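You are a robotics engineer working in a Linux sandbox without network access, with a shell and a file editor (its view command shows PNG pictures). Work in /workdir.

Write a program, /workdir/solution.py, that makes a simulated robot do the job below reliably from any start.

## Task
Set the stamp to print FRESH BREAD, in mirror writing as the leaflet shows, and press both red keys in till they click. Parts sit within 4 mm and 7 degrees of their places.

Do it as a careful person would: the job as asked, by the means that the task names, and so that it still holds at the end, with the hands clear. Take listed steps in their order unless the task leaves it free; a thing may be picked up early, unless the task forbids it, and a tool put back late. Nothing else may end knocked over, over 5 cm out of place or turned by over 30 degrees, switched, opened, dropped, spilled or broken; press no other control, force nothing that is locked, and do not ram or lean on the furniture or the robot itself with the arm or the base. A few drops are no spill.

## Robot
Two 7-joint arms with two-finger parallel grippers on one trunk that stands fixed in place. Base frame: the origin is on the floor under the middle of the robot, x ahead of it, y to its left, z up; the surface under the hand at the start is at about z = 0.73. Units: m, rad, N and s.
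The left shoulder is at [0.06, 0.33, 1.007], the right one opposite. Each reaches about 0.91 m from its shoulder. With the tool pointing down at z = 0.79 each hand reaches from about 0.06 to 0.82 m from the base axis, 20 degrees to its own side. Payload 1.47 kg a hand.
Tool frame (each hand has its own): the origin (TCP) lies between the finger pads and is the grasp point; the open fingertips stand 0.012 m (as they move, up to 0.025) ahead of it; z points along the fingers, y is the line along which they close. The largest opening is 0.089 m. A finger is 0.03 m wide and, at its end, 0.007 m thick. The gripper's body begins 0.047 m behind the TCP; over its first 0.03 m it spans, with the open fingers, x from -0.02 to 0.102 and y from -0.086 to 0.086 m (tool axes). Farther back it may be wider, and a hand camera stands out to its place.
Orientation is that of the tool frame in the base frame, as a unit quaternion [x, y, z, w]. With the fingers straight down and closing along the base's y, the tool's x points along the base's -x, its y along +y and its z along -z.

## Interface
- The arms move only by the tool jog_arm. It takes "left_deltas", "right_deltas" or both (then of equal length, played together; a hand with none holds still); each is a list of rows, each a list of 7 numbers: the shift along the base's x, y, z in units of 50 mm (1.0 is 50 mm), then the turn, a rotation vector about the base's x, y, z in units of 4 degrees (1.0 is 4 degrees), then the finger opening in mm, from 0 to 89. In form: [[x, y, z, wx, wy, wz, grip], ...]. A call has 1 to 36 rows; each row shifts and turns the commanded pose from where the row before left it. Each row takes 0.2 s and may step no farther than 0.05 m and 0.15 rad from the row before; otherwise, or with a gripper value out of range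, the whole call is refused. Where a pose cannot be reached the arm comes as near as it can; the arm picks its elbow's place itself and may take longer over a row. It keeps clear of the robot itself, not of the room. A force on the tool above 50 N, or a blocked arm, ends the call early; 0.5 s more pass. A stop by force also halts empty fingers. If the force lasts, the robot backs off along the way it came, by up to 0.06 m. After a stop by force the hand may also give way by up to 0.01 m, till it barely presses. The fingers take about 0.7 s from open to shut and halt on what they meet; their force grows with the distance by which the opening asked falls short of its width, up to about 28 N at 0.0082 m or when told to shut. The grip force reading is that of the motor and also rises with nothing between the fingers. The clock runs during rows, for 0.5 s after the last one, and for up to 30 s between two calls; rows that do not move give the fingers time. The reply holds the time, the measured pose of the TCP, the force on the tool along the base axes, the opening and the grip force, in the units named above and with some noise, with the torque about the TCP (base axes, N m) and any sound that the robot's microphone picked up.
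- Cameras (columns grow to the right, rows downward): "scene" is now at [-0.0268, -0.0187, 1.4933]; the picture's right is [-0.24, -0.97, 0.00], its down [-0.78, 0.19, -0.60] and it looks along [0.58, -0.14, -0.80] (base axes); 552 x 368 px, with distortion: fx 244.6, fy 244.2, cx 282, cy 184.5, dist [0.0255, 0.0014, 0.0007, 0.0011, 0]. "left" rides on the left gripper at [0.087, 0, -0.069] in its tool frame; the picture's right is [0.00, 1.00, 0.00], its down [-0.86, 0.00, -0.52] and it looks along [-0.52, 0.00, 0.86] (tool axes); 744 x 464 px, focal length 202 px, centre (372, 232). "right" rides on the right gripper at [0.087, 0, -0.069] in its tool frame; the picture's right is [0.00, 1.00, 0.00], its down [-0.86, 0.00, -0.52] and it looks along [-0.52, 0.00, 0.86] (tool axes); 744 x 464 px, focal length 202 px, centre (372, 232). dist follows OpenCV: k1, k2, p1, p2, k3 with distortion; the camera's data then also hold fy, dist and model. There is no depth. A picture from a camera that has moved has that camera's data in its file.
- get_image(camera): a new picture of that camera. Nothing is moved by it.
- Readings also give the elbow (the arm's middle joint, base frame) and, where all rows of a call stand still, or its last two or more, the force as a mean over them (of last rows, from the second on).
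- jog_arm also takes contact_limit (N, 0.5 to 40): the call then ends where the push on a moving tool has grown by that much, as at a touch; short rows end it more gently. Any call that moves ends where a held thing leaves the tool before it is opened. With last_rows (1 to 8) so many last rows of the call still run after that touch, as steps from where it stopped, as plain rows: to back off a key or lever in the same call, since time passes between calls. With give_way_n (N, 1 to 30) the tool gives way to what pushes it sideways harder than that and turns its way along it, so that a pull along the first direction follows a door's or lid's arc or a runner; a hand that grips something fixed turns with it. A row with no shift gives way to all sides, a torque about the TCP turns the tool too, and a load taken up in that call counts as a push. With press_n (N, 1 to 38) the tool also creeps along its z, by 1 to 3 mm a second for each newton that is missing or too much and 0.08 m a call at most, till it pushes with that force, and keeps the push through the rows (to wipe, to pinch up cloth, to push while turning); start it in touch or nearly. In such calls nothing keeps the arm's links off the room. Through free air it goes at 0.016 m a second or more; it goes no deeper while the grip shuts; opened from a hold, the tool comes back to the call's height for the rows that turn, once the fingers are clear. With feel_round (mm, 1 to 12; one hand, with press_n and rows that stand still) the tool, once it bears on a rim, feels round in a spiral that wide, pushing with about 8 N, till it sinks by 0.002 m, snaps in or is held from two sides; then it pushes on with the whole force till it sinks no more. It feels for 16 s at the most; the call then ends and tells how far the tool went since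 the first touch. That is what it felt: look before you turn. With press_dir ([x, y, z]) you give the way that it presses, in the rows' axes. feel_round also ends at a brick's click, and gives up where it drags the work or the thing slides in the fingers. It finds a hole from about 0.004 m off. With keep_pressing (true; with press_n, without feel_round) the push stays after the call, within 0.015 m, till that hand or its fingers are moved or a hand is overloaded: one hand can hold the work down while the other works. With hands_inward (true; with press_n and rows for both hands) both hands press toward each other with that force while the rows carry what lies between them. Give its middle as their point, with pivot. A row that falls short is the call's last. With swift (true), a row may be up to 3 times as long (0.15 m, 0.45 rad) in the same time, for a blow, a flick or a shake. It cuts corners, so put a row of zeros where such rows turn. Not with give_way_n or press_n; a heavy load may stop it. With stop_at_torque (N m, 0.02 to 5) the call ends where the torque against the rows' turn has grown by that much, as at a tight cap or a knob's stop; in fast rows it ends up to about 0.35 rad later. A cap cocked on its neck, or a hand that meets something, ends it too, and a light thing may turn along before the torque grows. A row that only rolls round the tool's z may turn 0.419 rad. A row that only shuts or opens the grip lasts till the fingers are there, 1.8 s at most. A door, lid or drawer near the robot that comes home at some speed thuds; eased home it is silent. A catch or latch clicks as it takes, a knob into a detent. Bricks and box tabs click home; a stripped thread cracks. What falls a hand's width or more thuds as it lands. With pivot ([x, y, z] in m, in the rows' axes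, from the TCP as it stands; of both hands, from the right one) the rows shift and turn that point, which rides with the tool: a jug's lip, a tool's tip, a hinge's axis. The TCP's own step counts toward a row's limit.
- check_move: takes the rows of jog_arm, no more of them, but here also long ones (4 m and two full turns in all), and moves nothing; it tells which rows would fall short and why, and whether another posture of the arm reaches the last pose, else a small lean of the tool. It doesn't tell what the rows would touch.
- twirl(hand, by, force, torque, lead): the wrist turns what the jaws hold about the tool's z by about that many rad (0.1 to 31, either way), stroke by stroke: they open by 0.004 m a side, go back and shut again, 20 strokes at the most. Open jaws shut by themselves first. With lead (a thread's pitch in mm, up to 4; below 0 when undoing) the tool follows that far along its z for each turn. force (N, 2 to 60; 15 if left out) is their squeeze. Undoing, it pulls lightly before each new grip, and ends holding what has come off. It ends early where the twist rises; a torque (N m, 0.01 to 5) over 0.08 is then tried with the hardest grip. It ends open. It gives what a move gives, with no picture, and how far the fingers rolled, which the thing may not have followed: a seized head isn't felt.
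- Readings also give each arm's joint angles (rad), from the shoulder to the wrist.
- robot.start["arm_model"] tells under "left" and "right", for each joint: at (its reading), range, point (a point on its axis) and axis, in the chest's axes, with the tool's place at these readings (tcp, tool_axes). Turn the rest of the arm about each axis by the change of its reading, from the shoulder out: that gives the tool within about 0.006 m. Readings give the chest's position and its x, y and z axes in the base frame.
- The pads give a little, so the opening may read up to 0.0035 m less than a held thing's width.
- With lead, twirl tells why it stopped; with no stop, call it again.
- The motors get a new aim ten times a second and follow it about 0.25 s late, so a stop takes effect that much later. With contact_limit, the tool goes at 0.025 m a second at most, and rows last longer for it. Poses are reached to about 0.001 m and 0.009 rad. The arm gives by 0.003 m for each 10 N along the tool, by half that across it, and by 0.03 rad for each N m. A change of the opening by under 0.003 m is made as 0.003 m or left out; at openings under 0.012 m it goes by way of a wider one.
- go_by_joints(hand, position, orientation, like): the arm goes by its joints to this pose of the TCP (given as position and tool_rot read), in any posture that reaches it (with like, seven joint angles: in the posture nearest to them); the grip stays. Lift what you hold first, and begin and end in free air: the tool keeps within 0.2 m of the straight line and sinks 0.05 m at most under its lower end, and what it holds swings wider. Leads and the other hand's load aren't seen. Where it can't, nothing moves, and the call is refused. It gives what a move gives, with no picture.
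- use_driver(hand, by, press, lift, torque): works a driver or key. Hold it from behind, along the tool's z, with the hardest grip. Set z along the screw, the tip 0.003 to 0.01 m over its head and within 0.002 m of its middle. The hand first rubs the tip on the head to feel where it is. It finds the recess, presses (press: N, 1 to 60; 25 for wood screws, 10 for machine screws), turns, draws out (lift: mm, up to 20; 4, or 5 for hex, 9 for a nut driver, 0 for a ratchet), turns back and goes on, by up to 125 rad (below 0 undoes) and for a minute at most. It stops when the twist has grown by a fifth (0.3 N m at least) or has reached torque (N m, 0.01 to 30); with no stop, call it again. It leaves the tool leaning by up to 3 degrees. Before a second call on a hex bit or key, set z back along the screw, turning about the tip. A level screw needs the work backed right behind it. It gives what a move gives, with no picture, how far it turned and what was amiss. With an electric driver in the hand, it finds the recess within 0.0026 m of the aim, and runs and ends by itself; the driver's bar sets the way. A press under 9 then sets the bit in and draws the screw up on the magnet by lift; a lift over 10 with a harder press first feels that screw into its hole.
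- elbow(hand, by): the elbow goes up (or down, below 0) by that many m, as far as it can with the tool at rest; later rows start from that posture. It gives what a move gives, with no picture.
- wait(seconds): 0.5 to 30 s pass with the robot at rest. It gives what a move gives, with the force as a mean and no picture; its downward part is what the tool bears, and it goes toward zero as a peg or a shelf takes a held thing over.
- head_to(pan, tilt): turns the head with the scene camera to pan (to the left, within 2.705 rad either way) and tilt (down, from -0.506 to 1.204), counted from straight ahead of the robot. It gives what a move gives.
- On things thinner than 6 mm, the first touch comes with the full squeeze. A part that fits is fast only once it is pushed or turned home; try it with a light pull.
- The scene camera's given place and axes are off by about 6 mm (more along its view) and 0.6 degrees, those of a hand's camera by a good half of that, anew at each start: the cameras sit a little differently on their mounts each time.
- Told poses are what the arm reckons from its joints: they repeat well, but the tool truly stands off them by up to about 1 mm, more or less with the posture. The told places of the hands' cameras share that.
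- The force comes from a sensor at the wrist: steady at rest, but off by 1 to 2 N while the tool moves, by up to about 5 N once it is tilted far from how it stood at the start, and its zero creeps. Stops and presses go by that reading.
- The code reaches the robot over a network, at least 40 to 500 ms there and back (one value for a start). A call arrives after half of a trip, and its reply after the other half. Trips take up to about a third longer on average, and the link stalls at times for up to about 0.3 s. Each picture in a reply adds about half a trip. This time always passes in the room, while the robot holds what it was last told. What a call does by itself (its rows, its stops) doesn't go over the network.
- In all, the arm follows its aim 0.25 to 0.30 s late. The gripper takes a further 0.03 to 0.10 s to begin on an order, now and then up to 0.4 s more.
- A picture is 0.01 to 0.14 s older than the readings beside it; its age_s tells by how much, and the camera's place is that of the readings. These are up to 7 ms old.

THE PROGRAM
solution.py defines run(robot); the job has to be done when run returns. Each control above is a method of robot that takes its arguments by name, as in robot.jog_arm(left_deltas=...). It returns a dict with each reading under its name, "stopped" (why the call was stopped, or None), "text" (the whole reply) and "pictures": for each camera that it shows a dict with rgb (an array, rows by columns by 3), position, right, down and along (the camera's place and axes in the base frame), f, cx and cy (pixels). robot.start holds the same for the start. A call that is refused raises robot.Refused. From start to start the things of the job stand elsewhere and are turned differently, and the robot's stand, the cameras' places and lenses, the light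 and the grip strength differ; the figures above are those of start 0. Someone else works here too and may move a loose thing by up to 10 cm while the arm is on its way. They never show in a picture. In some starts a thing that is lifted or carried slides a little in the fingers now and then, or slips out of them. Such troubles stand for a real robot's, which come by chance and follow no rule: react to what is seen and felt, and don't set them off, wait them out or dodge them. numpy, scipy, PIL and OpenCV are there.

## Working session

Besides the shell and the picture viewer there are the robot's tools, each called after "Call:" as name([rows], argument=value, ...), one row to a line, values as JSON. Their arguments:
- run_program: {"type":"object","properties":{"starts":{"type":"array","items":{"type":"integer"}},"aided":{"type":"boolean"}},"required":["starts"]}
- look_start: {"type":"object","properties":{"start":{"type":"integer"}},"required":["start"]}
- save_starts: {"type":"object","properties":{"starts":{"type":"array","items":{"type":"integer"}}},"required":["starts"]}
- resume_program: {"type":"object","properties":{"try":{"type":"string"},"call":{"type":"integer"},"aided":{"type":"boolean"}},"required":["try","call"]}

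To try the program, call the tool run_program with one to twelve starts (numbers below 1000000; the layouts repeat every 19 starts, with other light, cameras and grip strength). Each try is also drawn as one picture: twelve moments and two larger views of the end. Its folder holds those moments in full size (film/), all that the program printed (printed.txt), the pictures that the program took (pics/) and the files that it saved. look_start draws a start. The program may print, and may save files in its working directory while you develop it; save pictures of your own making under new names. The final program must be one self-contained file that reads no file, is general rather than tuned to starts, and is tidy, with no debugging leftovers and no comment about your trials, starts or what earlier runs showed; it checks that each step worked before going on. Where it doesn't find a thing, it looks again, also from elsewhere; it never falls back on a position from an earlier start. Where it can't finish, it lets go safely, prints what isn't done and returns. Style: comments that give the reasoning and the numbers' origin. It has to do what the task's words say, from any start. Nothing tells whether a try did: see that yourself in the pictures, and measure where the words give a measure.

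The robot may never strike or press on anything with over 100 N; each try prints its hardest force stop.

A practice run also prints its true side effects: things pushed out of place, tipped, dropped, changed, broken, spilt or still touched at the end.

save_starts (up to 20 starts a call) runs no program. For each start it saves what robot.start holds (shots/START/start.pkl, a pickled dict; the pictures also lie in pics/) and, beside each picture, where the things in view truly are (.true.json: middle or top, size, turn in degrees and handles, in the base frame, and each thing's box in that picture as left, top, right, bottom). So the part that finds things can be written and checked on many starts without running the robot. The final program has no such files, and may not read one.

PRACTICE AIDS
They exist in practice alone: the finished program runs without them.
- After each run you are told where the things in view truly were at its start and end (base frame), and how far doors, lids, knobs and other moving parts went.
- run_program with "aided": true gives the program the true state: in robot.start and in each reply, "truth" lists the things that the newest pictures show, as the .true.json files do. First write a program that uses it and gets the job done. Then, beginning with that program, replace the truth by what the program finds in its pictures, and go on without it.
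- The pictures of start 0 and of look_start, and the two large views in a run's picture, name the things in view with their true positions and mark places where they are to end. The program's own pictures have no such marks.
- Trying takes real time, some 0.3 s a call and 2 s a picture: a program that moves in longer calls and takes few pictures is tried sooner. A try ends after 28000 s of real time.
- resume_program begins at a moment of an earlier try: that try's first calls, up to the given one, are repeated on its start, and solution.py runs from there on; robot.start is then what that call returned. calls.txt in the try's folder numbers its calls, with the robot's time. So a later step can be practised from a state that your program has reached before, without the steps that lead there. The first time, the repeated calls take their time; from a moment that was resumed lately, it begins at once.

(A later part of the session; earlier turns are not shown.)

```bash
cd /workdir; cat src/d_room.py src/e_plan.py
```

```text
# ---------------------------------------------------------------------------------------------
# What is known of the room
# ---------------------------------------------------------------------------------------------
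HOVER = TABLE + 0.125           # at this height of the TCP, hand and load clear the filled stamp
PARK = np.array([0, -0.55, 0, 2.3, 0, 1.39, 0])     # hand drawn up in front of its own shoulder
FINGER_GAP = 3 * MM             # kept between the fingers and other things


def hover(pose):
    return raised(pose, HOVER - pose[2, 3])


def hand_skin(opening, finger_spacing):
    return np.concatenate([skin(*box, finger_spacing) for box in finger_boxes(opening)]
                          + [skin(*box, 3 * finger_spacing) for box in BODY_BOXES])


class Room:
    """The stamp, the parts and all else that the arms must keep off."""

    def __init__(self):
        self.stamp = None               # its pose when it was last seen
        self.stamp_lost = True          # it wasn't found in the last look for it
        self.parts = []
        self.bare = np.zeros(MAP.shape[:2], bool)       # seen as table
        self.explained = self.bare.copy()               # taken up by the kit, now or earlier
        self.bulky = self.bare.copy()                   # taken up by big things, like the leaflet
        # Until the table has been seen: low things anywhere, tall ones beyond the kit's area.
        self.heights = TABLE + np.where(MAP[..., 0] < 0.78, 0.08, 1)
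        # A wall looks like more table, so the hands go no farther sideways than the kit needs.
        self.side_limit = {1: 0.5, -1: 0.5}
        self.skins = {}

    def loose(self, kind=None):
        return [part for part in self.parts if part.slot is None and kind in (None, part.kind)]

    def seated(self):
        return [part for part in self.parts if part.slot is not None]

    def in_slot(self, slot):
        return next((part for part in self.parts if part.slot is slot), None)

    def seat(self, part, slot):
        """Note that a part sits in a slot; seated() lists them in the order of this."""
        part.slot, part.pose, part.rough = slot, self.stamp @ slot, False
        self.parts.append(self.parts.pop(self.parts.index(part)))

    def near_stamp(self, pose):
        return box_distance(pose[:3, 3], self.stamp, STAMP_HALF + (0, 0, 1)) < 0.04

    def boxes(self, *without):
        """Pose and half size of the stamp and of each part."""
        stamp = [] if self.stamp is None else [(raised(self.stamp, STAMP_HALF[2]), STAMP_HALF)]
        return stamp + [(part.pose, part.half) for part in self.parts if part not in without]

    # -- learning from pictures ----------------------------------------------------------------
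    def locate_stamp(self, views):
        """Measure where the stamp is, searching if it has moved.  Returns whether it was seen."""
        pose = None if self.stamp is None else fit_stamp(views, self.stamp, self.seated(), self.loose())
        if pose is None and (rough := find_stamp(views, self.heights < TABLE + 0.1)) is not None:
            pose = fit_stamp(views, rough, self.seated(), self.loose(), (4, 4, 2, 2))
        if pose is not None:
            self.stamp = pose
            for part in self.seated():
                part.pose = pose @ part.slot
        self.stamp_lost = pose is None
        return not self.stamp_lost

    def take_stock(self, views, held=None):
        """Bring the loose parts up to date: refine those in view, drop the gone, add the new."""
        in_front = [apply(part.pose, 1.2 * part.corners)
                    for part in self.parts if part is held or part.slot is not None]
        if self.stamp is not None:
            in_front.append(apply(self.stamp, STAMP_BODY))
        hidden = {view: view.hand | view.covered(in_front) for view in views}
        for part in self.loose():
            clear = [view for view in views if view.steepness(part.pose[:3, 3]) > 0.6
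                     and view.shows(apply(part.pose, part.corners), hidden[view]).all()]
            if part is not held and not part.rough and clear and not self.confirm(part, clear):
                self.parts.remove(part)
        # Areas in square millimetres: the ink of one letter, and a key from any side.
        sightings = [(view, point, is_key) for view in views for is_key, points in (
            (False, view.blobs(view.blueness > 0.06, TABLE + 0.026, 80, 600)),
            (True, view.blobs(view.redness > 0.14, TABLE + 0.009, 300, 1600))) for point in points]
        # The steepest look at a thing comes first, as it reads best.
        for view, point, is_key in sorted(sightings, key=lambda seen: -seen[0].steepness(seen[1])):
            if (view.steepness(point) > (0.5 if len(views) > 1 else 0.65) and view.shows(point[None], hidden[view])[0]
                    and self.on_open_table(point, is_key) and not self.part_at(point, held)):
                score, part = read_key(views, point) if is_key else read_letter(views, view, point)
                if score < 1.7 if is_key else score > 0.8:
                    self.parts.append(part)
        self.map_obstacles(held)

    @staticmethod
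    def confirm(part, views):
        """Whether a part is still where it was; if so, its pose is refined."""
        if part.kind == 'key':
            outlines = red_outlines(views, part.pose[:3, 3])
            misfit, pose = fit_outline(outlines, part) if outlines else (np.inf, part.pose)
            alike = misfit < (1.0 if len(views) == 1 else 1.7)
        else:
            likeness, pose = fit_letter(views, part.kind, part.pose)
            alike = likeness > 0.75
        if not alike or distance(pose, part.pose) > 6 * MM:
            return False
        part.pose = pose
        return True

    def sits(self, letter, slot, views, most_off, most_turned):
        """Whether the views show that letter in that slot."""
        seat = self.stamp @ slot
        likeness, pose = fit_letter(views, letter, seat)
        return likeness > 0.8 and distance(pose, seat) < most_off and angle_between(pose, seat) < most_turned

    def open_ground(self):
        """The cells where nothing stood but the kit: other things may look like a tumbled part."""
        return ndimage.distance_transform_edt(self.heights <= TABLE) * CELL > 0.012

    def likeliest_point(self, views, kind):
        return Votes(views, kind, self.stamp, self.parts).peak(MAP[self.open_ground()])

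    def add_stray(self, views, kind, point):
        """Add the unknown part that lies near a point, if any; it may have bounced 0.2 m away."""
        votes = Votes(views, kind, self.stamp, self.parts)
        near = self.open_ground() & (np.linalg.norm(MAP - point[:2], axis=2) < 0.2)
        score, part = read_stray(votes, votes.peak(MAP[near]))
        # A part in full view gets 500 to 1100 square millimetres of votes, mere noise under 100.
        if score > 180 and map_value(self.heights, part.pose[:3, 3]) <= TABLE:
            self.parts.append(part)
            self.map_obstacles()

    def part_at(self, point, held=None):
        return next((part for part in self.parts if part is not held
                     and np.linalg.norm(part.pose[:2, 3] - point[:2]) < 0.018), None)

    def on_open_table(self, point, is_key):
        """Real parts have table round them, unlike those drawn on the leaflet."""
        ring = point[:2] + np.concatenate([0.03 * BEARINGS, 0.045 * BEARINGS])
        return (np.mean(map_value(self.bare | self.explained, ring)) > 0.45
                and not (is_key and map_value(self.bulky, point)))

    def map_obstacles(self, held=None):
        """Guess the height of all that is neither table nor kit."""
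        for pose, half in self.boxes(held, *(part for part in self.parts if part.doubtful)):
            # 25 mm round a thing of the kit is its shadow, or is hidden by it.
            self.explained |= box_distance(map_level(pose[2, 3]), pose, half) < 0.025
            side = 1 if pose[1, 3] > 0 else -1
            self.side_limit[side] = max(self.side_limit[side], abs(pose[1, 3]) + 0.09)
        free = self.bare | self.explained
        free |= np.cumsum(free, 0) == 0                 # the robot's side of the table's edge
        things = ndimage.binary_opening(~free, np.ones((3, 3)))
        bulky = self.bulky = ndimage.binary_opening(things, np.ones((12, 12)))
        # The leaflet leans back by 25 degrees: it rises a little over 2 mm for each millimetre.
        rows = np.arange(len(MAP))[:, None]
        behind = rows - np.maximum.accumulate(np.where(bulky, 0, rows))
        depth = np.maximum(ndimage.distance_transform_edt(bulky), 0.85 * behind) * CELL
        self.heights = TABLE + 0.06 * things + 2.5 * depth

    # -- keeping clear -------------------------------------------------------------------------
    def skin(self, opening, spacing):
        size = (round(opening / MM), spacing)
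        if size not in self.skins:
            self.skins[size] = hand_skin(opening, spacing)
        return self.skins[size]

    def hand_fits(self, pose, opening, part, gap):
        """Whether the hand can be at a pose among the things, and so come straight down to it."""
        points = apply(pose, self.skin(opening, 5 * MM))
        if np.any(points[:, 2] < map_value(self.heights, points)):
            return False
        points = points[points[:, 2] < TABLE + 0.06]
        for box, half in self.boxes(part):
            top = box[2, 3] + np.abs(box[2, :3]) @ half
            low = points[points[:, 2] < top + 0.5 * MM] * (1, 1, 0) + (0, 0, box[2, 3])
            if distance(box, pose) < 0.3 and np.any(box_distance(low, box, half) < gap):
                return False
        return True

    def intrusions(self, arm, joints, other, other_joints, with_hand=True):
        """For rows of joint angles: how far the arm is too low, too far out, too near the other."""
        tool, elbow, wrist = arm.shape(joints)
        bones = bone_points(tool, elbow, wrist)
        # The links are up to 0.13 m thick.
        points = (bones[:, :6, None] + 0.065 * np.vstack([np.eye(3), -np.eye(3)])).reshape(len(joints), -1, 3)
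        if with_hand:
            shell = self.skin(arm.opening if arm.held else WIDE, 0.02)
            if arm.held:
                shell = np.vstack([shell, apply(inverse(arm.grasp), arm.held.corners)])
            points = np.hstack([points, shell @ tool[:, :3, :3].transpose(0, 2, 1) + tool[:, None, :3, 3]])
        floor = np.maximum(map_value(self.heights, points), TABLE + 0.055) + 0.015
        out = arm.side * points[..., 1] - self.side_limit[arm.side]
        others = bone_points(*other.shape(other_joints[None]))[0]
        apart = np.linalg.norm(bones[:, :, None] - others, axis=-1).min((1, 2))
        # The elbow's housing stands out sideways, so the elbow gets a limit of its own.
        return np.stack([(floor - points[..., 2]).max(1), out.max(1),
                         arm.side * elbow[:, 1] - 0.4, 0.21 - apart], 1).clip(0)


def bone_points(tool, elbow, wrist):
    """Six points along the forearm, then four on to the TCP."""
    return np.concatenate([np.linspace(elbow, wrist, 6, axis=1),
                           np.linspace(wrist, tool[:, :3, 3], 5, axis=1)[:, 1:]], 1)


# ---------------------------------------------------------------------------------------------
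# Planning
# ---------------------------------------------------------------------------------------------
OPEN_BY = 10 * MM               # the fingers come down and let go this much wider than a part
# Leans of the tool about its closing line, best first; above 0 the camera's side goes down, and
# beyond 30 degrees the camera would meet the table.  A flip goes from one extreme to the other.
LEANS = (0, -10, 10, -20, 20, -30, 30, -45, -60)
FLIPS = (-60, 30)
MOST_STOPS = 4                  # off the stamp, two flips, and one to change hands or grasp


def slot_pose(y, index):
    """The place in the stamp's frame of a row's block, counted from the far end, or of its key."""
    if index < 5:
        # Each block has 0.2 mm of play.
        return make_pose((-ROW_END + BLOCK_HALF[0] + 24.2 * MM * index, y, FLOOR + BLOCK_HALF[2]))
    return make_pose((ROW_END - KEY_HALF[0] - 0.4 * MM, y, FLOOR + KEY_HALF[2]))


def finger_pose(turn, lean, width, limits):
    """The tool's pose in a part's frame, leaning from the z of a frame and closing along its y.

    Each of the two limits is (direction, level): the fingertips' edge keeps just above that level.
    """
    axes = (turn @ turned('y', 180 - lean))[:3, :3]
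    directions = [direction for direction, _ in limits] + [axes[:, 1]]
    levels = [level + FINGER_HALF_WIDTH * abs(axes[:, 0] @ direction) for direction, level in limits]
    return make_pose(np.linalg.solve(directions, levels + [0]) - fingertip(width) * axes[:, 2], axes)


def pick_opening(part, grasp):
    """A part that has tumbled may lean on something, and then it stands wider."""
    return part.width(grasp) + OPEN_BY * (2 if part.rough else 1)


def slot_grasps(part):
    """Grasps of an upright part that leave the fingers above the rails and off its neighbour."""
    for lean, back in itertools.product(LEANS[:5], (0, 4 * MM)):
        for turn in (np.eye(4), turned('z', 180)):
            # The key goes in last, right beside a block, and its fingers overhang the red wall.
            edge = -part.half[0] + (2 if part.kind == 'key' else 3) * MM + back
            limits = [(np.array([0, 0, 1]), RAIL - FLOOR + 1.5 * MM - part.half[2]),
                      (np.array([1, 0, 0]), edge)]
            yield abs(lean) / 10 + 100 * back, finger_pose(turn, lean, 2 * part.half[1], limits)


def table_grasps(part, pose):
    """Grasps to set a part down again, either as it rests or flipped by a quarter turn."""
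    half_height = np.abs(pose[2, :3]) @ part.half
    levels, leans, shifts, flips = [2.5 * MM - half_height], LEANS, (0, 7, -7), FLIPS
    if pose[2, 3] - half_height > TABLE + 5 * MM:
        # On top of something, a leaning hand would wedge, and the rails may be in the way.
        levels += [level for level in (TABLE + RAIL + 2 * MM - pose[2, 3], -3 * MM, 3 * MM)
                   if levels[0] < level < half_height]
        leans, shifts, flips = LEANS[:5], (0, 7, -7, 13, -13), ()
    for turn, level in itertools.product(BOX_TURNS, levels):
        ahead, closing, up = turn[:3, :3].T
        if pose[2, :3] @ up < 0.9:
            continue
        width, cost = 2 * np.abs(closing) @ part.half, 200 * (level - levels[0])
        for lean, shift in itertools.product(leans, shifts):
            # With a lean, the fingertips' lower corner comes toward the middle, to keep the hold.
            edge = (shift + 6 * np.sin(np.radians(lean))) * MM - FINGER_HALF_WIDTH * np.cos(np.radians(lean))
            yield (cost + abs(lean) / 10 + abs(shift) / 5,
                   finger_pose(turn, lean, width, [(up, level), (ahead, edge)]))
        for lean in flips:
            next_up = np.sign(lean) * -ahead
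            yield (2 + (lean > 0), finger_pose(turn, lean, width, [
                (up, level), (next_up, 2.5 * MM - np.abs(next_up) @ part.half)]))


class Planner:
    """Chooses hands, grasps, places to set a part down, and the arms' ways."""

    def __init__(self, room, arms):
        self.room, self.arms = room, arms
        self.failed = []                # (arm, tool pose) that didn't work and aren't tried again
        self.spots, self.known = [], {}
        self.random = np.random.default_rng(0)

    def other(self, arm):
        return self.arms[1 - self.arms.index(arm)]

    def arms_for(self, point):
        """The nearer arm first; one that is already out gets a head start."""
        return sorted(self.arms, key=lambda arm: np.linalg.norm(point - arm.shoulder)
                      - 0.1 * (np.abs(arm.joints - PARK).max() > 0.1))

    def free_postures(self, arm, pose, with_hand=True):
        """The postures for a pose that keep clear, the most natural one first."""
        joints = arm.postures(pose)
        if len(joints):
            joints = joints[~self.room.intrusions(arm, joints, self.other(arm), PARK, with_hand).any(1)]
        strain = joints ** 2 @ (0.1, 0, 1, 0, 0.3, 0, 0) + 0.02 * np.sum((joints - arm.joints) ** 2, 1)
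        return joints[np.argsort(strain)]

    def approach(self, arm, pose, opening, part, gap=FINGER_GAP):
        """The posture from which the hand can go straight down to a pose, or None."""
        if any(arm is tried and distance(pose, at) < 3 * MM and angle_between(pose, at) < 5
               for tried, at in self.failed) or not self.room.hand_fits(pose, opening, part, gap):
            return None
        low = self.free_postures(arm, pose, with_hand=False)
        if not len(low):
            return None
        return next((joints for joints in self.free_postures(arm, hover(pose))
                     if np.abs(low - joints).max(1).min() < 0.45), None)

    def start_search(self, part, slot):
        """Choose some roomy spots within easy reach of a hand, well apart from each other."""
        self.known = {}
        grid = np.array(list(itertools.product(np.arange(0.38, 0.69, 0.02),
                                               np.arange(-0.32, 0.33, 0.02), [TABLE + 0.012])))
        room = map_value(ndimage.distance_transform_edt(
            (self.room.bare | self.room.explained) & (self.room.heights <= TABLE)) * CELL, grid)
        for box, half in self.room.boxes(part):
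            room = np.minimum(room, box_distance(grid, box, half))
        way = sum(np.linalg.norm(grid - pose[:3, 3], axis=1) for pose in (part.pose, self.room.stamp @ slot))
        merit = np.minimum(room, 0.08) - 0.05 * way - 0.2 * np.abs(grid[:, 0] - 0.5)
        self.spots = []
        for i in np.argsort(-merit):
            if room[i] > 0.04 and all(np.linalg.norm(grid[i] - spot) > 0.1 for spot in self.spots):
                self.spots.append(grid[i])
        del self.spots[5:]

    def pick(self, part, slot, most):
        """(arm, grasp, posture) that gets a part to its slot with the fewest stops, or None."""
        self.start_search(part, slot)
        for stops in range(int(part.rough), most + 1):
            if choice := self.pick_within(part, part.pose, slot, stops):
                return choice

    def place(self, arm, slot, fewest=0):
        """(the held part's next pose, posture, whether that is its slot), or None."""
        self.start_search(arm.held, slot)
        for stops in range(fewest, MOST_STOPS + 1):
            if choice := self.place_within(arm.held, arm, arm.grasp, slot, stops):
                return (*choice, stops == 0)

    def pick_within(self, part, pose, slot, stops):
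        """A way to take a part from that pose so that so many stops on the table will do."""
        # Each quarter turn that the part is from upright takes a stop.
        if round(1 - pose[2, 2]) > stops:
            return None
        grasps = table_grasps(part, pose) if stops else slot_grasps(part)
        options = [(cost + 0.5 * rank, arm, grasp) for cost, grasp in grasps
                   for rank, arm in enumerate(self.arms_for(pose[:3, 3]))]
        for _, arm, grasp in sorted(options, key=lambda option: option[0]):
            if stops and not self.next_ups(part, grasp, stops):
                continue
            joints = self.approach(arm, pose @ grasp, pick_opening(part, grasp), part)
            # The closing fingers must not catch a neighbour either.
            if (joints is not None and self.room.hand_fits(pose @ grasp, part.width(grasp), part, 1 * MM)
                    and self.place_within(part, arm, grasp, slot, stops)):
                return arm, grasp, joints

    def place_within(self, part, arm, grasp, slot, stops):
        """(pose, posture) to put a held part so that so many stops, this one included, will do."""
        opening = part.width(grasp) + OPEN_BY
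        if stops == 0:
            seat = self.room.stamp @ slot
            if not self.suits_slot(part, grasp):
                return None
            joints = self.approach(arm, seat @ grasp, opening, part, gap=1 * MM)
            return None if joints is None else (seat, joints)
        for index, spot in enumerate(self.spots):
            for up, yaw in itertools.product(self.next_ups(part, grasp, stops), range(0, 360, 30)):
                state, rest = (index, up, yaw, stops), part.resting(spot, UPS[up], yaw)
                if self.known.get(state, True):
                    joints = self.approach(arm, rest @ grasp, opening, part, gap=3 * FINGER_GAP)
                    if joints is not None:
                        if state not in self.known:
                            self.known[state] = bool(self.pick_within(part, rest, slot, stops - 1))
                        if self.known[state]:
                            return rest, joints

    @staticmethod
    def suits_slot(part, grasp):
        """Held across its length, about upright, and with the fingertips short of the rails."""
        tips = apply(grasp, [(x, 0, fingertip(part.width(grasp)))
                             for x in (-FINGER_HALF_WIDTH, FINGER_HALF_WIDTH)])
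        return (abs(grasp[1, 1]) > 0.9 and grasp[2, 2] < -0.9
                and tips[:, 2].min() + part.half[2] > RAIL - FLOOR - 1 * MM)

    @staticmethod
    def next_ups(part, grasp, stops):
        """Which UPS a part so held can be set down with, if so many stops are to do."""
        tips = apply(grasp, [(x, 0, fingertip(part.width(grasp)))
                             for x in (-FINGER_HALF_WIDTH, FINGER_HALF_WIDTH)])
        return [index for index, up in enumerate(turn[:3, 2] for turn in UPS)
                if round(1 - up[2]) < stops and grasp[:3, 2] @ up < -0.35 and grasp[:3, 0] @ up > -0.6
                and (tips @ up).min() > -np.abs(up) @ part.half]

    def press(self, key):
        """(arm, tool pose in the key's frame, posture) to set the shut fingertips on a key."""
        for lean, edge, yaw in itertools.product(LEANS[:5], (0, 1, -1), (90, 270, 0, 180)):
            # The tips are 30 mm wide and the block beside the key stands higher than the key,
            # so they press a little toward the red wall, and with their lower corner if they lean.
            if lean == 0 or edge == np.sign(lean):
                touch = (make_pose((2.5 * MM, 0, key.half[2])) @ turned('z', yaw) @ turned('y', 180 - lean)
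                         @ make_pose((-edge * (FINGER_HALF_WIDTH - 6 * MM * (lean == 0)), 0, -fingertip(0))))
                for arm in self.arms_for(key.pose[:3, 3]):
                    joints = self.approach(arm, key.pose @ touch, 0, key, gap=1.5 * MM)
                    if joints is not None:
                        return arm, touch, joints

    def lookout(self, point, directions):
        """(arm, posture) that aims a camera at a point from the first direction that is in reach."""
        for direction in directions:
            turn = Rotation.align_vectors([-direction], [(0, 0, 1)])[0].as_matrix()
            poses = [make_pose(point + 0.24 * direction, turn) @ turned('z', roll) @ inverse(NOMINAL_MOUNT)
                     for roll in range(0, 360, 30)]
            for pose, arm in itertools.product(sorted(poses, key=lambda pose: pose[2, 2]),
                                               self.arms_for(point)):
                if len(joints := self.free_postures(arm, pose)):
                    return arm, joints[0]

    def route(self, arm, goal, first_try=0):
        """Postures to pass on the way to a goal: straight in the joints, or bowed till it is clear."""
        other, start = self.other(arm), arm.joints
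        # An arm that starts out too near something may stay as near.
        allowed = self.room.intrusions(arm, np.array([start, goal]), other, other.joints).max(0) + 2 * MM
        for attempt in range(first_try, 300):
            # Drawing the shoulder back lifts the hand; if that won't do, chance has to help.
            bow = np.array([0, -0.1 * min(attempt, 3), 0, 0, 0, 0, 0])
            if attempt > 3:
                bow += self.random.normal(0, 0.1 + 0.002 * attempt, 7)
            bends = [(start + (goal - start) * share + bow).clip(JOINT_LOW, JOINT_HIGH)
                     for share in (0.2, 0.8) if attempt]
            legs = list(itertools.pairwise([start, *bends, goal]))
            way = np.concatenate([np.linspace(a, b, 2 + int(np.abs(b - a).max() / 0.06)) for a, b in legs])
            if np.all(self.room.intrusions(arm, way, other, other.joints) <= allowed):
                # go_by_joints refuses wide swings, so no leg turns an arm joint by over 1 rad.
                return [joints for a, b in legs for joints in
                        np.linspace(a, b, 2 + int(np.abs((b - a) * (1, 1, 1, 1, 1, 1, 0.3)).max()))[1:]]
```

```bash
cd /workdir; cat src/b_vision.py
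```

```text
# ---------------------------------------------------------------------------------------------
# Pictures
# ---------------------------------------------------------------------------------------------
# A hand camera in the tool frame as the task gives it; the columns are right, down and along.
NOMINAL_MOUNT = make_pose((0.087, 0, -0.069), rot('y', np.radians(-31.14)) @ rot('z', np.pi / 2))
# Straight stretches of one open finger's outline (tool frame, mm), bright side on the left as
# the camera sees them.  The last three are the white housing's rim in front of the linkage.
FINGER_OUTLINE = np.array([
    (9.5, -44.0, 9.3, -9.6, -44.0, 9.2), (-13.1, -44.0, 7.8, -13.2, -44.0, -22.8),
    (15.6, -49.8, 9.6, 15.3, -45.7, 9.6), (16.8, -50.8, -4.0, 16.6, -50.8, 7.6),
    (9.1, -57.5, -24.2, 9.1, -57.4, -4.5), (9.0, -72.6, -44.3, 9.4, -63.5, -35.5),
    (7.2, -76.0, -53.5, 7.6, -76.4, -49.8), (25.2, -28.9, -47.8, 24.8, -33.2, -47.9),
    (24.9, -35.0, -48.2, 24.8, -38.4, -48.9), (24.8, -40.8, -49.6, 24.7, -43.2, -50.7),
]).reshape(-1, 2, 3) * MM


def sample(image, pixels):
    return ndimage.map_coordinates(image, (pixels[..., 1], pixels[..., 0]), order=1, mode='nearest')


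def blurred(image, sigma):
    return cv2.GaussianBlur(image, (0, 0), sigma)


class Camera:
    """A hand camera: its lens, where it truly sits on the hand, and its colour cast."""

    def __init__(self, pictures):
        """Calibrate from pictures of the table taken with the fingers wide open."""
        self.focal = pictures[0]['f']
        self.centre = np.array([pictures[0]['cx'], pictures[0]['cy']]) - 0.5
        stack = np.array([picture['rgb'] for picture in pictures], np.float32)
        # The grey table fills most of each picture, so the median gives the cast.
        table = np.median(stack[:, 100:350:3, ::3] / (stack[:, 100:350:3, ::3, 1:2] + 1), (0, 1, 2))
        self.balance = (table[1] / table).astype(np.float32)
        # The fingers are darker than all else: the brightest of the pictures leaves just them.
        self.mount, self.trusted = self.fit_mount(blurred(stack.mean(3).max(0), 0.7))

    def project(self, pose, points):
        local = (points - pose[:3, 3]) @ pose[:3, :3]
        return self.focal * local[..., :2] / np.maximum(local[..., 2:], 0.01) + self.centre

    def fit_mount(self, grey):
        """The mount is off by up to a centimetre, which the fingers' known outline reveals."""
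        points, ahead = along(np.concatenate([FINGER_OUTLINE, FINGER_OUTLINE[:, ::-1] * (1, -1, 1)]))

        def contrast(mount):
            pixels = self.project(mount, points)
            normals = left_normals(self.project(mount, ahead) - pixels)
            return np.sum(sample(grey, pixels + 3 * normals) - sample(grey, pixels - 3 * normals))

        shifts = itertools.product(range(-8, 9, 2), range(-8, 9, 2), range(-16, 17, 2))
        mount = max((NOMINAL_MOUNT @ make_pose(np.array(shift) * MM) for shift in shifts),
                    key=contrast)
        for reach in (6, 3, 2):
            pixels = self.project(mount, points)
            normals = left_normals(self.project(mount, ahead) - pixels)
            edges, found = find_edges(grey, pixels, normals, reach)

            def misfit(step):
                # The seventh number is how much sharpening or blur has moved all edges outward.
                off = np.sum((self.project(nudged(mount, step), points) - edges) * normals, 1)
                return (off[found] + step[6]) / 0.3

            step = best_step(misfit, (4, 4, 4, 0.3, 0.3, 0.3, 0.3))
            mount = nudged(mount, step)
        return mount, np.sum(np.abs(misfit(step)) < 1.5) > 0.6 * len(points)


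def along(segments, count=8):
    """Points along line segments, and for each another one slightly ahead."""
    start, run = segments[:, :1], segments[:, 1:] - segments[:, :1]
    share = np.linspace(0, 1, count)[:, None]
    return (start + run * share).reshape(-1, 3), (start + run * (share + 0.01)).reshape(-1, 3)


def left_normals(tangents):
    normals = np.stack([tangents[:, 1], -tangents[:, 0]], 1)
    return normals / (np.linalg.norm(normals, axis=1, keepdims=True) + 1e-12)


def find_edges(image, pixels, normals, reach):
    """Where the image rises fastest within reach along each normal, and whether that is an edge."""
    offsets = np.arange(-reach, reach + 0.01, 0.125)
    line = pixels[:, None] + offsets[:, None] * normals[:, None]
    rise = sample(image, line + normals[:, None]) - sample(image, line - normals[:, None])
    rise = ndimage.gaussian_filter1d(rise, 4, axis=1, mode='nearest')
    best = offsets[rise.argmax(1)]
    return pixels + best[:, None] * normals, (rise.max(1) > 5) & (np.abs(best) < reach)


class View:
    """One picture, with the camera's pose and the colour features that tell the things apart."""

    def __init__(self, camera, picture, tool, opening):
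        self.camera, self.tool, self.pose = camera, tool, tool @ camera.mount
        self.eye = self.pose[:3, 3]
        self.rgb = blurred(picture['rgb'].astype(np.float32) * camera.balance, 0.7)
        red, green, blue = cv2.split(self.rgb)
        total = red + green + blue + 15
        self.light = red - 0.6 * blue       # blue letters against their blocks, even in shade
        self.warmth = red - blue            # wood and red against the grey rails and table
        self.blueness = (blue - np.maximum(red, green)) / total
        self.redness = np.minimum(red - 2 * green + blue, red - blue) / total
        # The blocks' wood is yellower than the stamp's brown.
        self.woodiness = np.minimum((red - blue) / total - 0.05, (2 * green - red - blue) / total + 0.025)
        self.hand = self.covered([apply(tool, corners(*box)) for box in finger_boxes(opening)])

    def project(self, points):
        return self.camera.project(self.pose, points)

    def on_level(self, pixel, height):
        """The point at that height which a pixel shows; None above the horizon."""
        ray = self.pose[:3, :3] @ (*(pixel - self.camera.centre) / self.camera.focal, 1)
        return self.eye + ray * (height - self.eye[2]) / ray[2] if ray[2] < -0.1 else None

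    def covered(self, bodies):
        """Mask of the picture's rim and of convex bodies given by their corners, with a margin."""
        mask = np.ones(self.light.shape, np.uint8)
        mask[1:-1, 1:-1] = 0
        for body in bodies:
            if np.min((body - self.eye) @ self.pose[:3, 2]) > 0:
                hull = cv2.convexHull(np.round(self.project(body)).astype(np.int32))
                cv2.fillConvexPoly(mask, hull, 1)
        return cv2.dilate(mask, np.ones((5, 5)))

    def shows(self, points, mask=None):
        """Which points are in the picture and not behind the hand (or behind another mask)."""
        hidden = sample(self.hand if mask is None else mask, self.project(points))
        return (hidden == 0) & ((points - self.eye) @ self.pose[:3, 2] > 0.02)

    def scale(self, point):
        """Pixels to a millimetre at that point."""
        return self.camera.focal * MM / max((point - self.eye) @ self.pose[:3, 2], 0.02)

    def steepness(self, point, normal=(0, 0, 1)):
        """1 for a look straight at a surface, 0 for a look along it."""
        return (self.eye - point) @ normal / np.linalg.norm(self.eye - point)

    def blobs(self, mask, height, least, most):
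        """Middles, at that height, of the mask's patches that measure least to most mm squared."""
        _, _, stats, middles = cv2.connectedComponentsWithStats(mask.astype(np.uint8))
        for area, middle in zip(stats[1:, cv2.CC_STAT_AREA], middles[1:]):
            point = self.on_level(middle, height)
            if point is not None and least < area / self.scale(point) ** 2 < most:
                yield point


ON_TABLE = (5, 5, 0, 0, 0, 10)      # spread for best_step of a thing that can only slide and turn


# ---------------------------------------------------------------------------------------------
# Finding letters
# ---------------------------------------------------------------------------------------------
def draw_letter(outline):
    """The letter's ink on a canvas of 40 x 40 mm, four pixels to the millimetre, y downward."""
    rings = [np.array([pair.split(',') for pair in ring.split()], int) + 400
             for ring in outline.split('/')]
    ink = cv2.fillPoly(np.zeros((800, 800), np.float32), [np.int32(ring) for ring in rings], 1)
    return cv2.resize(ink[200:600, 200:600], (160, 160), interpolation=cv2.INTER_AREA)


INK = {letter: draw_letter(outline) for letter, outline in LETTERS.items()}
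# Points on a block's face, at half the height of the relief.
FACE = np.array([(x * MM, y * MM, BLOCK_HALF[2] - RELIEF / 2)
                 for x in np.linspace(-11, 11, 19) for y in np.linspace(-13.5, 13.5, 23)])


def standardised(values):
    values = values - values.mean(-1, keepdims=True)
    return values / (values.std(-1, keepdims=True) + 1e-6)


def letter_look(letter, pose, view):
    """The brightness to expect at the FACE points: from aside, the relief widens the strokes."""
    sight = apply(inverse(pose), view.eye) - FACE.mean(0)
    shift = np.round(sight[1::-1] / max(sight[2], 0.01) * RELIEF / 2 * 4 / MM).clip(-12, 12)
    ink = np.maximum(*(np.roll(INK[letter], sign * shift.astype(int), (0, 1)) for sign in (1, -1)))
    blur = max(0.6, 1.2 / view.scale(pose[:3, 3]))
    return standardised(-sample(blurred(ink, 4 * blur), FACE[:, :2] * 4 / MM + 79.5))


def fit_letter(views, letter, pose, spread=ON_TABLE, axes=np.eye(3)):
    """Refine a block's pose on its letter.  Returns the likeness (1 at best) and the pose."""
    face = apply(pose, FACE)
    steepness = {view: view.steepness(face.mean(0), pose[:3, 2])
                 for view in views if view.shows(face).mean() > 0.6}
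    # A glancing view counts only where there is no clearly better one.
    enough = max(0.25, 0.7 * max(steepness.values(), default=0))
    looks = []
    for view in (view for view in steepness if steepness[view] > enough):
        shown = view.shows(face)
        looks.append((view, FACE[shown], standardised(letter_look(letter, pose, view)[shown])))
    if not looks:
        return 0, pose

    def misfits(step):
        return [standardised(sample(view.light, view.project(apply(nudged(pose, step, axes), at))))
                - look for view, at, look in looks]

    step = best_step(lambda step: np.concatenate(misfits(step)) / 0.5, spread, rounds=8)
    return np.median([1 - np.mean(miss ** 2) / 2 for miss in misfits(step)]), nudged(pose, step, axes)


def ink_middle(letter):
    """The middle of a letter's ink in its block's frame."""
    row, column = ndimage.center_of_mass(INK[letter])
    return np.array([(column - 79.5) / 4 * MM, (row - 79.5) / 4 * MM, FACE[0, 2]])


def read_letter(views, view, middle):
    """Which upright letter has its ink centred at that point of a view: (likeness, Part)."""
    yaws = np.arange(0, 360, 10)
    spins = rot('z', np.radians(yaws))
    guesses = []
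    for letter, ink in INK.items():
        centre = ink_middle(letter)
        seen = sample(view.light, view.project(middle + (FACE - centre) @ spins.transpose(0, 2, 1)))
        look = standardised(-sample(blurred(ink, 5), FACE[:, :2] * 4 / MM + 79.5))
        likeness = standardised(seen) @ look / len(look)
        for i in np.flatnonzero((likeness >= np.roll(likeness, 1)) & (likeness > np.roll(likeness, -1))):
            guesses.append((likeness[i], letter, make_pose(middle - spins[i] @ centre, spins[i])))
    fits = [(*fit_letter(views, letter, pose), letter)
            for rough, letter, pose in sorted(guesses, key=lambda guess: -guess[0])[:5] if rough > 0.4]
    likeness, pose, letter = max(fits, key=lambda fit: fit[0], default=(0, np.eye(4), ''))
    # Other blue things may look like a letter, but they don't lie on wood.
    on_wood = np.mean(sample(view.woodiness, view.project(apply(pose, FACE))) > 0) > 0.15
    return likeness * on_wood, Part(letter, pose)


# ---------------------------------------------------------------------------------------------
# Finding the table and the stamp
# ---------------------------------------------------------------------------------------------
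# The map covers all that the arms reach, in cells of 4 mm.
CELL = 4 * MM
MAP_ORIGIN = np.array([0.1, -0.9])
MAP = MAP_ORIGIN + CELL * np.moveaxis(np.mgrid[:270, :450], 0, -1)


def map_level(height):
    return np.dstack([MAP, np.full(MAP.shape[:2], height)])


def map_value(layer, points):
    cells = np.round((points[..., :2] - MAP_ORIGIN) / CELL).astype(int)
    return layer[cells[..., 0].clip(0, len(layer) - 1), cells[..., 1].clip(0, layer.shape[1] - 1)]


def bare_table(view):
    """The cells of the map in which this view shows bare table: wide, even and colourless."""
    grey = np.log(blurred(view.rgb.mean(2), 1.0) + 10)
    slope = np.hypot(*np.gradient(grey))
    colour = blurred(view.rgb, 1.0)
    tinted = np.ptp(colour, axis=2) > 0.22 * (colour.mean(2) + 10)
    even = (slope < 0.018) & ~tinted & (view.hand == 0)
    # Opening shuts narrow leaks through a faint edge, such as the leaflet's foot.
    even = cv2.morphologyEx(even.astype(np.uint8), cv2.MORPH_OPEN, np.ones((5, 5)))
    _, labels, stats, _ = cv2.connectedComponentsWithStats(even, connectivity=4)
    areas = stats[:, cv2.CC_STAT_AREA] * (np.arange(len(stats)) > 0)
    table = cv2.dilate((areas > 0.2 * areas.max())[labels].astype(np.uint8), np.ones((5, 5)))
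    cells = map_level(TABLE)
    return view.shows(cells) & (sample(table, view.project(cells)) > 0)


def find_stamp(views, possible):
    """The stamp's rough pose: where two brown channels between grey rails end at a red wall."""
    cells = map_level(TABLE + RAIL)
    warm, red, count = np.zeros((3,) + MAP.shape[:2], np.float32)
    for view in views:
        pixels, shown = view.project(cells), view.shows(cells)
        warm += shown * np.clip(sample(view.warmth, pixels) / 20, 0, 1)
        red += shown * np.clip(sample(view.redness, pixels) / 0.2, 0, 1)
        count += shown
    warm, red = warm / np.maximum(count, 1), red / np.maximum(count, 1)
    ticks = np.moveaxis(np.mgrid[-25:26, -25:26], 0, -1) * CELL
    best = (0, None)
    for yaw in range(0, 360, 4):
        x, y = np.moveaxis(ticks @ rot('z', np.radians(yaw))[:2, :2], -1, 0)
        framed = np.abs(y) < FRAME_HALF_WIDTH
        body = framed & (np.abs(x) < ROW_END)
        rows = body & (np.abs(np.abs(y) - ROWS[0][1]) < ROW_HALF_WIDTH)
        wall = framed & (x > ROW_END) & (x < RED_WALL_BACK)
        # Both must hold, so a place is as good as the weaker of the two contrasts.
        fit = np.minimum(*(cv2.filter2D(layer, -1, np.float32(on / on.sum() - off / off.sum()))
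                           for layer, on, off in ((warm, rows, body & ~rows), (red, wall, body))))
        fit *= possible
        if fit.max() > best[0]:
            spot = MAP.reshape(-1, 2)[fit.argmax()]
            best = (fit.max(), make_pose((*spot, TABLE)) @ turned('z', yaw))
    return best[1] if best[0] > 0.25 else None


def stamp_edges():
    """Edges of the grey rails' top faces, each with the grey on its left as seen from above."""
    edges = [((ROW_END, y - 0.003), (ROW_END, y + 0.003)) for y in (-0.047, 0, 0.047)]
    for _, y in ROWS:
        low, high = y - ROW_HALF_WIDTH, y + ROW_HALF_WIDTH
        edges.append(((-ROW_END, low + 0.003), (-ROW_END, high - 0.003)))
        for x in (-0.064, -0.02, 0.024):
            edges += [((x + 0.04, low), (x, low)), ((x, high), (x + 0.04, high))]
    return np.array([((*a, RAIL), (*b, RAIL)) for a, b in edges])


def fit_stamp(views, pose, seated, others, reaches=(4, 2, 2)):
    """Refine the stamp's pose on its seated letters and on the edges that no part hides.

    Returns the pose, or None if the pictures don't bear it out.
    """
    points, ahead = along(stamp_edges())
    bodies = ([apply(pose @ part.slot, part.corners) for part in seated]
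              + [apply(part.pose, part.corners) for part in others])
    masks = [view.hand | view.covered(bodies) for view in views]
    fits = [(part.slot, *fit_letter(views, part.kind, pose @ part.slot))
            for part in seated if part.kind != 'key']
    letters = [(slot, seen) for slot, likeness, seen in fits if likeness > 0.8]
    for reach in reaches:
        sights, expected = [], 0
        for view, mask in zip(views, masks):
            pixels = view.project(apply(pose, points))
            normals = left_normals(view.project(apply(pose, ahead)) - pixels)
            # Grey is far brighter in blue than the brown floor and the red wall are.
            edges, found = find_edges(view.rgb[..., 2], pixels, normals, reach)
            shown = view.shows(apply(pose, points), mask)
            expected += shown.sum()
            sights.append((view, points[shown & found], edges[shown & found], normals[shown & found]))

        def misfit(step):
            # Edges are good to 0.4 pixels; a block has more play along its row than across it.
            moved = nudged(pose, step)
            return np.concatenate(
                [np.sum((view.project(apply(moved, marks)) - edges) * normals, 1) / 0.4
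                 for view, marks, edges, normals in sights]
                + [(inverse(moved @ slot) @ seen)[:2, 3] / (0.8 * MM, 0.3 * MM) for slot, seen in letters])

        step = best_step(misfit, (1, 1, 0, 0, 0, 0.5), rounds=4)
        agreeing = np.sum(np.abs(misfit(step)) < 3)
        pose = nudged(pose, step)
    return pose if len(letters) > 1 or agreeing >= max(12, 0.5 * expected) else None


# ---------------------------------------------------------------------------------------------
# Finding keys
# ---------------------------------------------------------------------------------------------
BEARINGS = rot('z', np.radians(np.arange(0, 360, 15)))[:, :2, 0]


def outline(view, feature, point):
    """How far the patch of feature > 0 at that point extends along each of the BEARINGS.

    Returns the extents and which of them the hand doesn't cut short, or None if there is no patch.
    """
    radius, zoom = int(40 * view.scale(point)) + 4, 3
    ticks = np.arange(-radius, radius, 1 / zoom)
    pixels = view.project(point) + np.dstack(np.meshgrid(ticks, ticks))
    labels, _ = ndimage.label(sample(feature, pixels) > 0)
    core = labels[np.linalg.norm(pixels - view.project(point), axis=2) < radius / 4]
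    if np.mean(core > 0) < 0.25:
        return None
    patch = labels == np.bincount(core[core > 0]).argmax()
    rim = pixels[patch & ~ndimage.binary_erosion(patch)]
    extents = rim @ BEARINGS.T
    return extents.max(0), sample(view.hand, rim[extents.argmax(0)]) == 0


def fit_outline(outlines, part, spread=ON_TABLE, axes=np.eye(3)):
    """Refine a convex part's pose on (view, extents, usable) outlines: (misfit in pixels, pose)."""
    def misfit(step):
        # The seventh number is how much blur has swollen the patches.
        points = apply(nudged(part.pose, step, axes), part.corners)
        return np.concatenate([((view.project(points) @ BEARINGS.T).max(0) + step[6] - extents)[usable]
                               for view, extents, usable in outlines]) / 0.5

    step = best_step(misfit, (*spread, 0.5))
    return np.mean(np.minimum(np.abs(misfit(step)) * 0.5, 3)), nudged(part.pose, step, axes)


def red_outlines(views, point):
    views = [view for view in views if view.shows(point[None])[0] and view.steepness(point) > 0.4]
    found = [(view, outline(view, view.redness - 0.14, point)) for view in views]
    return [(view, *seen) for view, seen in found if seen is not None and seen[1].mean() > 0.3]


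def read_key(views, middle):
    """Try a key in every way that it can rest at that spot.  Returns (misfit in pixels, Part)."""
    key, outlines, fits = Part('key'), red_outlines(views, middle), []
    if not outlines:
        return np.inf, key
    # On its side, on its nose, on its head, on one end.
    for turn in (turned('y', 90), np.eye(4), turned('y', 180), turned('x', 90)):
        for yaw in range(0, 180 if abs(turn[2, 2]) > 0.5 else 360, 45):
            key.pose = key.resting(middle, turn, yaw)
            fits.append(fit_outline(outlines, key, (8, 8, 0, 0, 0, 30)))
    misfit, key.pose = min(fits, key=lambda fit: fit[0])
    rival = min(other for other, pose in fits if pose[:3, 2] @ key.pose[:3, 2] < 0.7)
    # The tapered nose shows only in a look along the key's length.
    key.doubtful = rival < 1.3 * misfit or all(
        abs(view.steepness(middle, key.pose[:3, 1])) < 0.4 for view, _, _ in outlines)
    return misfit, key


# ---------------------------------------------------------------------------------------------
# Finding a part that has tumbled
# ---------------------------------------------------------------------------------------------
STAMP_BODY = corners(STAMP_HALF * (-1, -1, 0), STAMP_HALF * (1, 1, 2))
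RED_WALL = corners((ROW_END, -FRAME_HALF_WIDTH, FLOOR), (RED_WALL_BACK, FRAME_HALF_WIDTH, RAIL))


class Votes:
    """How each pixel of some views votes on whether it shows a missing part."""

    def __init__(self, views, kind, stamp, others):
        self.views, self.kind = views, kind
        # The bodies of the known things, by whether they are red.
        known = {True: [apply(stamp, RED_WALL)], False: []}
        for part in others:
            known[part.kind == 'key'].append(apply(part.pose, part.corners))
        self.body, self.ink = [], []
        for view in views:
            if kind == 'key':
                vote = np.clip((view.redness - 0.14) / 0.04, -1, 1)
            else:
                # Closing joins ink and wood; opening drops the false seams at the stamp's edges.
                vote = np.clip(np.maximum(view.woodiness - 0.008, view.blueness - 0.05) / 0.01, -1, 1)
                vote = ndimage.grey_opening(ndimage.grey_closing(vote, 3), 3)
            # A known thing may hide the part, and one of the same colour tells nothing at all.
            screened = view.covered(known[kind != 'key'] + [apply(stamp, STAMP_BODY)])
            telling = (view.hand | view.covered(known[kind == 'key'])) == 0
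            self.body.append(telling * np.where(screened, np.maximum(vote, -0.3), vote))
            # Ink covers nearly half of a letter's face, so such a face adds up to more than zero.
            self.ink.append(telling * np.where(view.blueness > 0.05, 2, -0.4))
        # With running sums along the rows, a walk round an outline adds up all the votes inside.
        self.body_sums, self.ink_sums = ([np.cumsum(vote, 1) - vote / 2 for vote in votes]
                                         for votes in (self.body, self.ink))

    def peak(self, cells):
        """The point above these cells of the map that has the most votes round it."""
        points = np.concatenate([np.column_stack([cells, np.full(len(cells), TABLE + height)])
                                 for height in np.arange(10, 71, 6) * MM])
        total = sum(view.shows(points) * sample(blurred(vote, 6), view.project(points))
                    for view, vote in zip(self.views, self.body))
        return points[total.argmax()]

    def tally(self, part, pose):
        """The votes for a pose, in square millimetres for each view."""
        total = 0
        for view, body, ink in zip(self.views, self.body_sums, self.ink_sums):
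            pixels = view.project(apply(pose, part.corners)).astype(np.float32)
            votes = enclosed(body, pixels)
            if part.kind != 'key' and view.steepness(apply(pose, FACE[0]), pose[:3, 2]) > 0:
                votes += enclosed(ink, pixels[part.corners[:, 2] > 0])
            total += votes / view.scale(pose[:3, 3]) ** 2
        return total / len(self.views)

    def fit(self, part, pose, spread):
        """The nearby pose with the most votes: (votes, pose).  The spread is as for best_step."""
        strides = np.diag(spread)[np.nonzero(spread)]
        best = optimize.minimize(lambda step: -self.tally(part, nudged(pose, step @ strides)) / 300,
                                 np.zeros(len(strides)), options={'eps': 0.01, 'gtol': 0.01})
        return -300 * best.fun, nudged(pose, best.x @ strides)


def enclosed(sums, pixels):
    """The sum of the votes inside the pixels' convex hull, from the votes' running sums."""
    hull = cv2.convexHull(pixels)[:, 0]
    sides = np.roll(hull, -1, 0) - hull
    rim = hull[:, None] + sides[:, None] * np.linspace(0.05, 0.95, 10)[:, None]
    return sample(sums, rim).mean(1) @ sides[:, 1]


def read_stray(votes, middle):
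    """Try a part with each face up near that point.  Returns (votes, Part)."""
    part = Part(votes.kind)
    fits = [votes.fit(part, make_pose(middle) @ turned('z', yaw) @ up.T, (5, 5, 5, 0, 0, 15))
            for up in UPS for yaw in range(0, 360, 60)]
    score, part.pose = max(fits, key=lambda fit: fit[0])
    lift = part.pose[2, 3] - np.abs(part.pose[2, :3]) @ part.half - TABLE
    if lift < 6 * MM:
        score, part.pose = votes.fit(part, raised(part.pose, -lift), ON_TABLE)
    part.rough = True
    return score, part
```

```bash
cd /workdir; ls runs/018_start22 runs/018_start22/film; cat runs/018_start22/printed.txt | head -20; cut -c1-220 runs/018_start22/log.txt | head -80
```

```text
runs/018_start22:
calls.txt
film
film.png
log.txt
pics
printed.txt
shots.pkl
solution.py
state.pkl

runs/018_start22/film:
00_0s.png
01_48s.png
02_99s.png
03_172s.png
04_270s.png
05_423s.png
06_583s.png
07_763s.png
08_946s.png
09_1168s.png
10_1439s.png
11_1688s.png
Stopped: the F could not be brought home.  Not done: the F of FRESH, the key of FRESH, the D of BREAD, the A of BREAD, the E of BREAD, the R of BREAD, the B of BREAD, the key of BREAD.
[28 50] survey ABDEEFHNPRRSkk? (597 64 730|-85 l-0) [np.True_, np.True_]
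[32 61] pick H left (465 136 743|-150 l-0) (460 133 769|30 l0)
[34 68]   lower -1.2 [-0.5 -0.5] F [ 0.3 -0.2 -0.1]
[36 71]   picked 30.0
[38 73]   grasp UNSEEN true-est [-1.4 -0.5  0.3] yaw -180 tilt 0 (619 117 855|94 l-0)
[38 73]   stamp True [ 0.4  0.3 -0.6]
[39 76] INDUCED mode 2 [15.7 21.8  0. ] [-8.1  1.5 24.7]
[43 80]   stamp True [-0.1 -0.4  0.4]
[43 80]   NOT SITTING H 0.0025 true-est [8.  3.4 4.5] yaw 90 tilt 90
[55 106]   stamp True [-0.5  0.2 -0.1]
[55 106]   STRAY 5 933 [('H', '(622 116 774|0 l90)', 'up', array([-1.,  0.,  0.]), '', array([-49.7,  29.4,  43.6]), 'true-est [-0.4 -0.7  1. ] yaw 176 tilt 90')]
[57 117] pick H left (622 116 774|0 l90) (622 116 796|24 l0)
[59 122]   lower 0.0 [-0.5 -0.3] F [ 0.1  0.  -0.2]
[60 124]   closed 27.6 [-0.3  0.3 -0.2] (622 116 796|24 l-0)
[61 126]   picked 27.6
[63 129]   grasp UNSEEN true-est [-1.7 -2.7 -0.2] yaw -1 tilt 90 (500 220 855|-90 l0)
[65 136]    jog_arm touch []
[65 136]   lower 4.6 [0.4 0.2] F [0.3 0.4 0.1]
[80 163]   stamp True [0.3 0.1 0.1]
[80 163]   STRAY 5 935 [('H', '(502 219 742|0 l90)', 'up', array([-1.,  0.,  0.]), '', array([-161.4,  -82.4,   12. ]), 'true-est [0.  0.  2.4] yaw 86 tilt 90')]
[85 177] pick H left (502 219 742|0 l90) (484 219 758|-1 l-60)
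[87 184]   lower -0.2 [-0.1 -0.1] F [ 0.2  0.1 -0.6]
[88 186]   closed 30.0 [ 0.5  0.4 -0.2] (484 219 758|-1 l-60)
[89 188]   picked 30.0
[94 195]   grasp UNSEEN true-est [0.7 0.3 1.5] yaw 180 tilt 1 (514 228 855|30 l30)
[96 201]   lower 0.7 [ 1.2 -0. ] F [-0.3  0.2  0.1]
[100 206]   STOCK gone [] new ['H(499 220 743|-150 l-0)']
[102 212]   stamp True [ 0.3  0.2 -0. ]
[105 218] pick H left (500 220 743|-150 l-0) (495 217 769|30 l0)
[107 224]   lower -0.3 [ 0.4 -0.2] F [-0.3  0.2 -0.3]
[109 228]   picked 30.0
[111 230]   grasp UNSEEN true-est [-0.7 -1.  -0. ] yaw 180 tilt 0 (619 116 855|94 l0)
[111 230]   stamp True [0.1 0.2 0. ]
[113 235]   lower 0.0 [-0.1  0.3] F [-0.7  0.1  0.8]
[115 238]   inserted
[119 242]   stamp True [-0.8  0.1 -0.2]
[119 242]   sits H 0.0025 true-est [ 0.2 -0.   0.5] yaw -180 tilt 0
[122 250] pick S left (617 193 743|-166 l-0) (616 193 771|-166 l-10)
[124 257]   lower -0.1 [0.4 0.2] F [-0.1  0.  -0.2]
[126 260]   picked 30.0
[128 263]   grasp UNSEEN true-est [ 0.8 -0.  -0.1] yaw 0 tilt 0 (621 98 855|-86 l-10)
[128 263]   stamp True [-0.2  0.2  0.3]
[129 265] INDUCED mode 0 [0. 0. 0.] [0 0 0]
[134 270]   stamp True [-0.3 -0.1 -0.3]
[134 270]   sits S 0.0025 true-est [1.6 0.  0.5] yaw 0 tilt 0
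[136 275] pick E left (588 -57 743|-128 l-0) (585 -62 769|52 l0)
[138 282]   lower 0.1 [-0.5  0.3] F [-0.2 -0.1 -0.2]
[140 285]   picked 30.0
[142 287]   grasp UNSEEN true-est [-0.6 -1.  -1.4] yaw -0 tilt 2 (623 70 855|94 l0)
[142 287]   stamp True [1.1 0.5 0.2]
[143 289] INDUCED mode 2 [ -7.7 -19.5   0. ] [7.1 0.1 4.9]
[147 294]   stamp True [-0.4 -0.6 -0. ]
[147 294]   NOT SITTING E 0.0025 true-est [22.8 -1.2  6.5] yaw -13 tilt 46
[161 322]   stamp True [-0.4  0.   0.1]
[161 322]   STRAY 5 839 [('E', '(625 51 773|106 l-0)', 'up', array([0., 0., 1.]), '', array([15.4, 26.8, 43.2]), 'true-est [1.1 1.8 2.8] yaw 179 tilt 46')]
[163 332] pick E left (625 51 773|106 l-0) (625 51 796|106 l0)
[165 338]   lower -0.2 [-0.8  0.5] F [-0.1  0.   0.1]
[166 340]   closed 38.4 [0.  0.3 0.2] (625 52 796|107 l0)
[167 342]   picked 38.4
[169 345]   grasp UNSEEN true-est [-0.3  0.5  2.6] yaw -180 tilt 43 (500 219 854|90 l0)
[171 352]    jog_arm touch []
[171 352]   lower 4.8 [-0.5  1.2] F [0.  0.5 0.5]
[175 356]   STOCK gone [] new ['E(488 221 743|-91 l-0)']
[178 364]   stamp True [ 0.1  0.2 -0.2]
[181 372] pick E left (488 221 743|-89 l-0) (488 215 769|91 l0)
[183 379]   lower 0.1 [-0.7  0.2] F [-0.4  0.3  0.6]
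[185 382]   picked 30.0
[187 384]   grasp UNSEEN true-est [-1.3 -0.6  0.7] yaw -0 tilt 0 (623 69 855|94 l-0)
[187 384]   stamp True [ 0.6 -0.3 -0.1]
[189 389]   lower 0.3 [ 0.  -0.2] F [-0.3  0.2  0.9]
[191 391]   inserted
[195 396]   stamp True [-0.1  0.1  0.1]
[195 396]   sits E 0.0025 true-est [-0.5 -0.5  0.5] yaw 0 tilt 0
[197 401] pick R left (710 144 743|118 l-0) (707 149 769|-62 l0)
[199 408]   lower 0.6 [ 0.7 -0.1] F [-0.3  0.4 -0.1]
[201 411]   picked 30.0
[203 416]   grasp UNSEEN true-est [-1.3  0.1  1.3] yaw -0 tilt 1 (624 45 855|94 l-0)
[203 416]   stamp True [-0.4 -0.2 -0. ]
[204 418] INDUCED mode 3 [  8.5 -21.6   0. ] [ -2.2   0.1 -31.8]
[208 423]   stamp True [0.  0.2 0.2]
```

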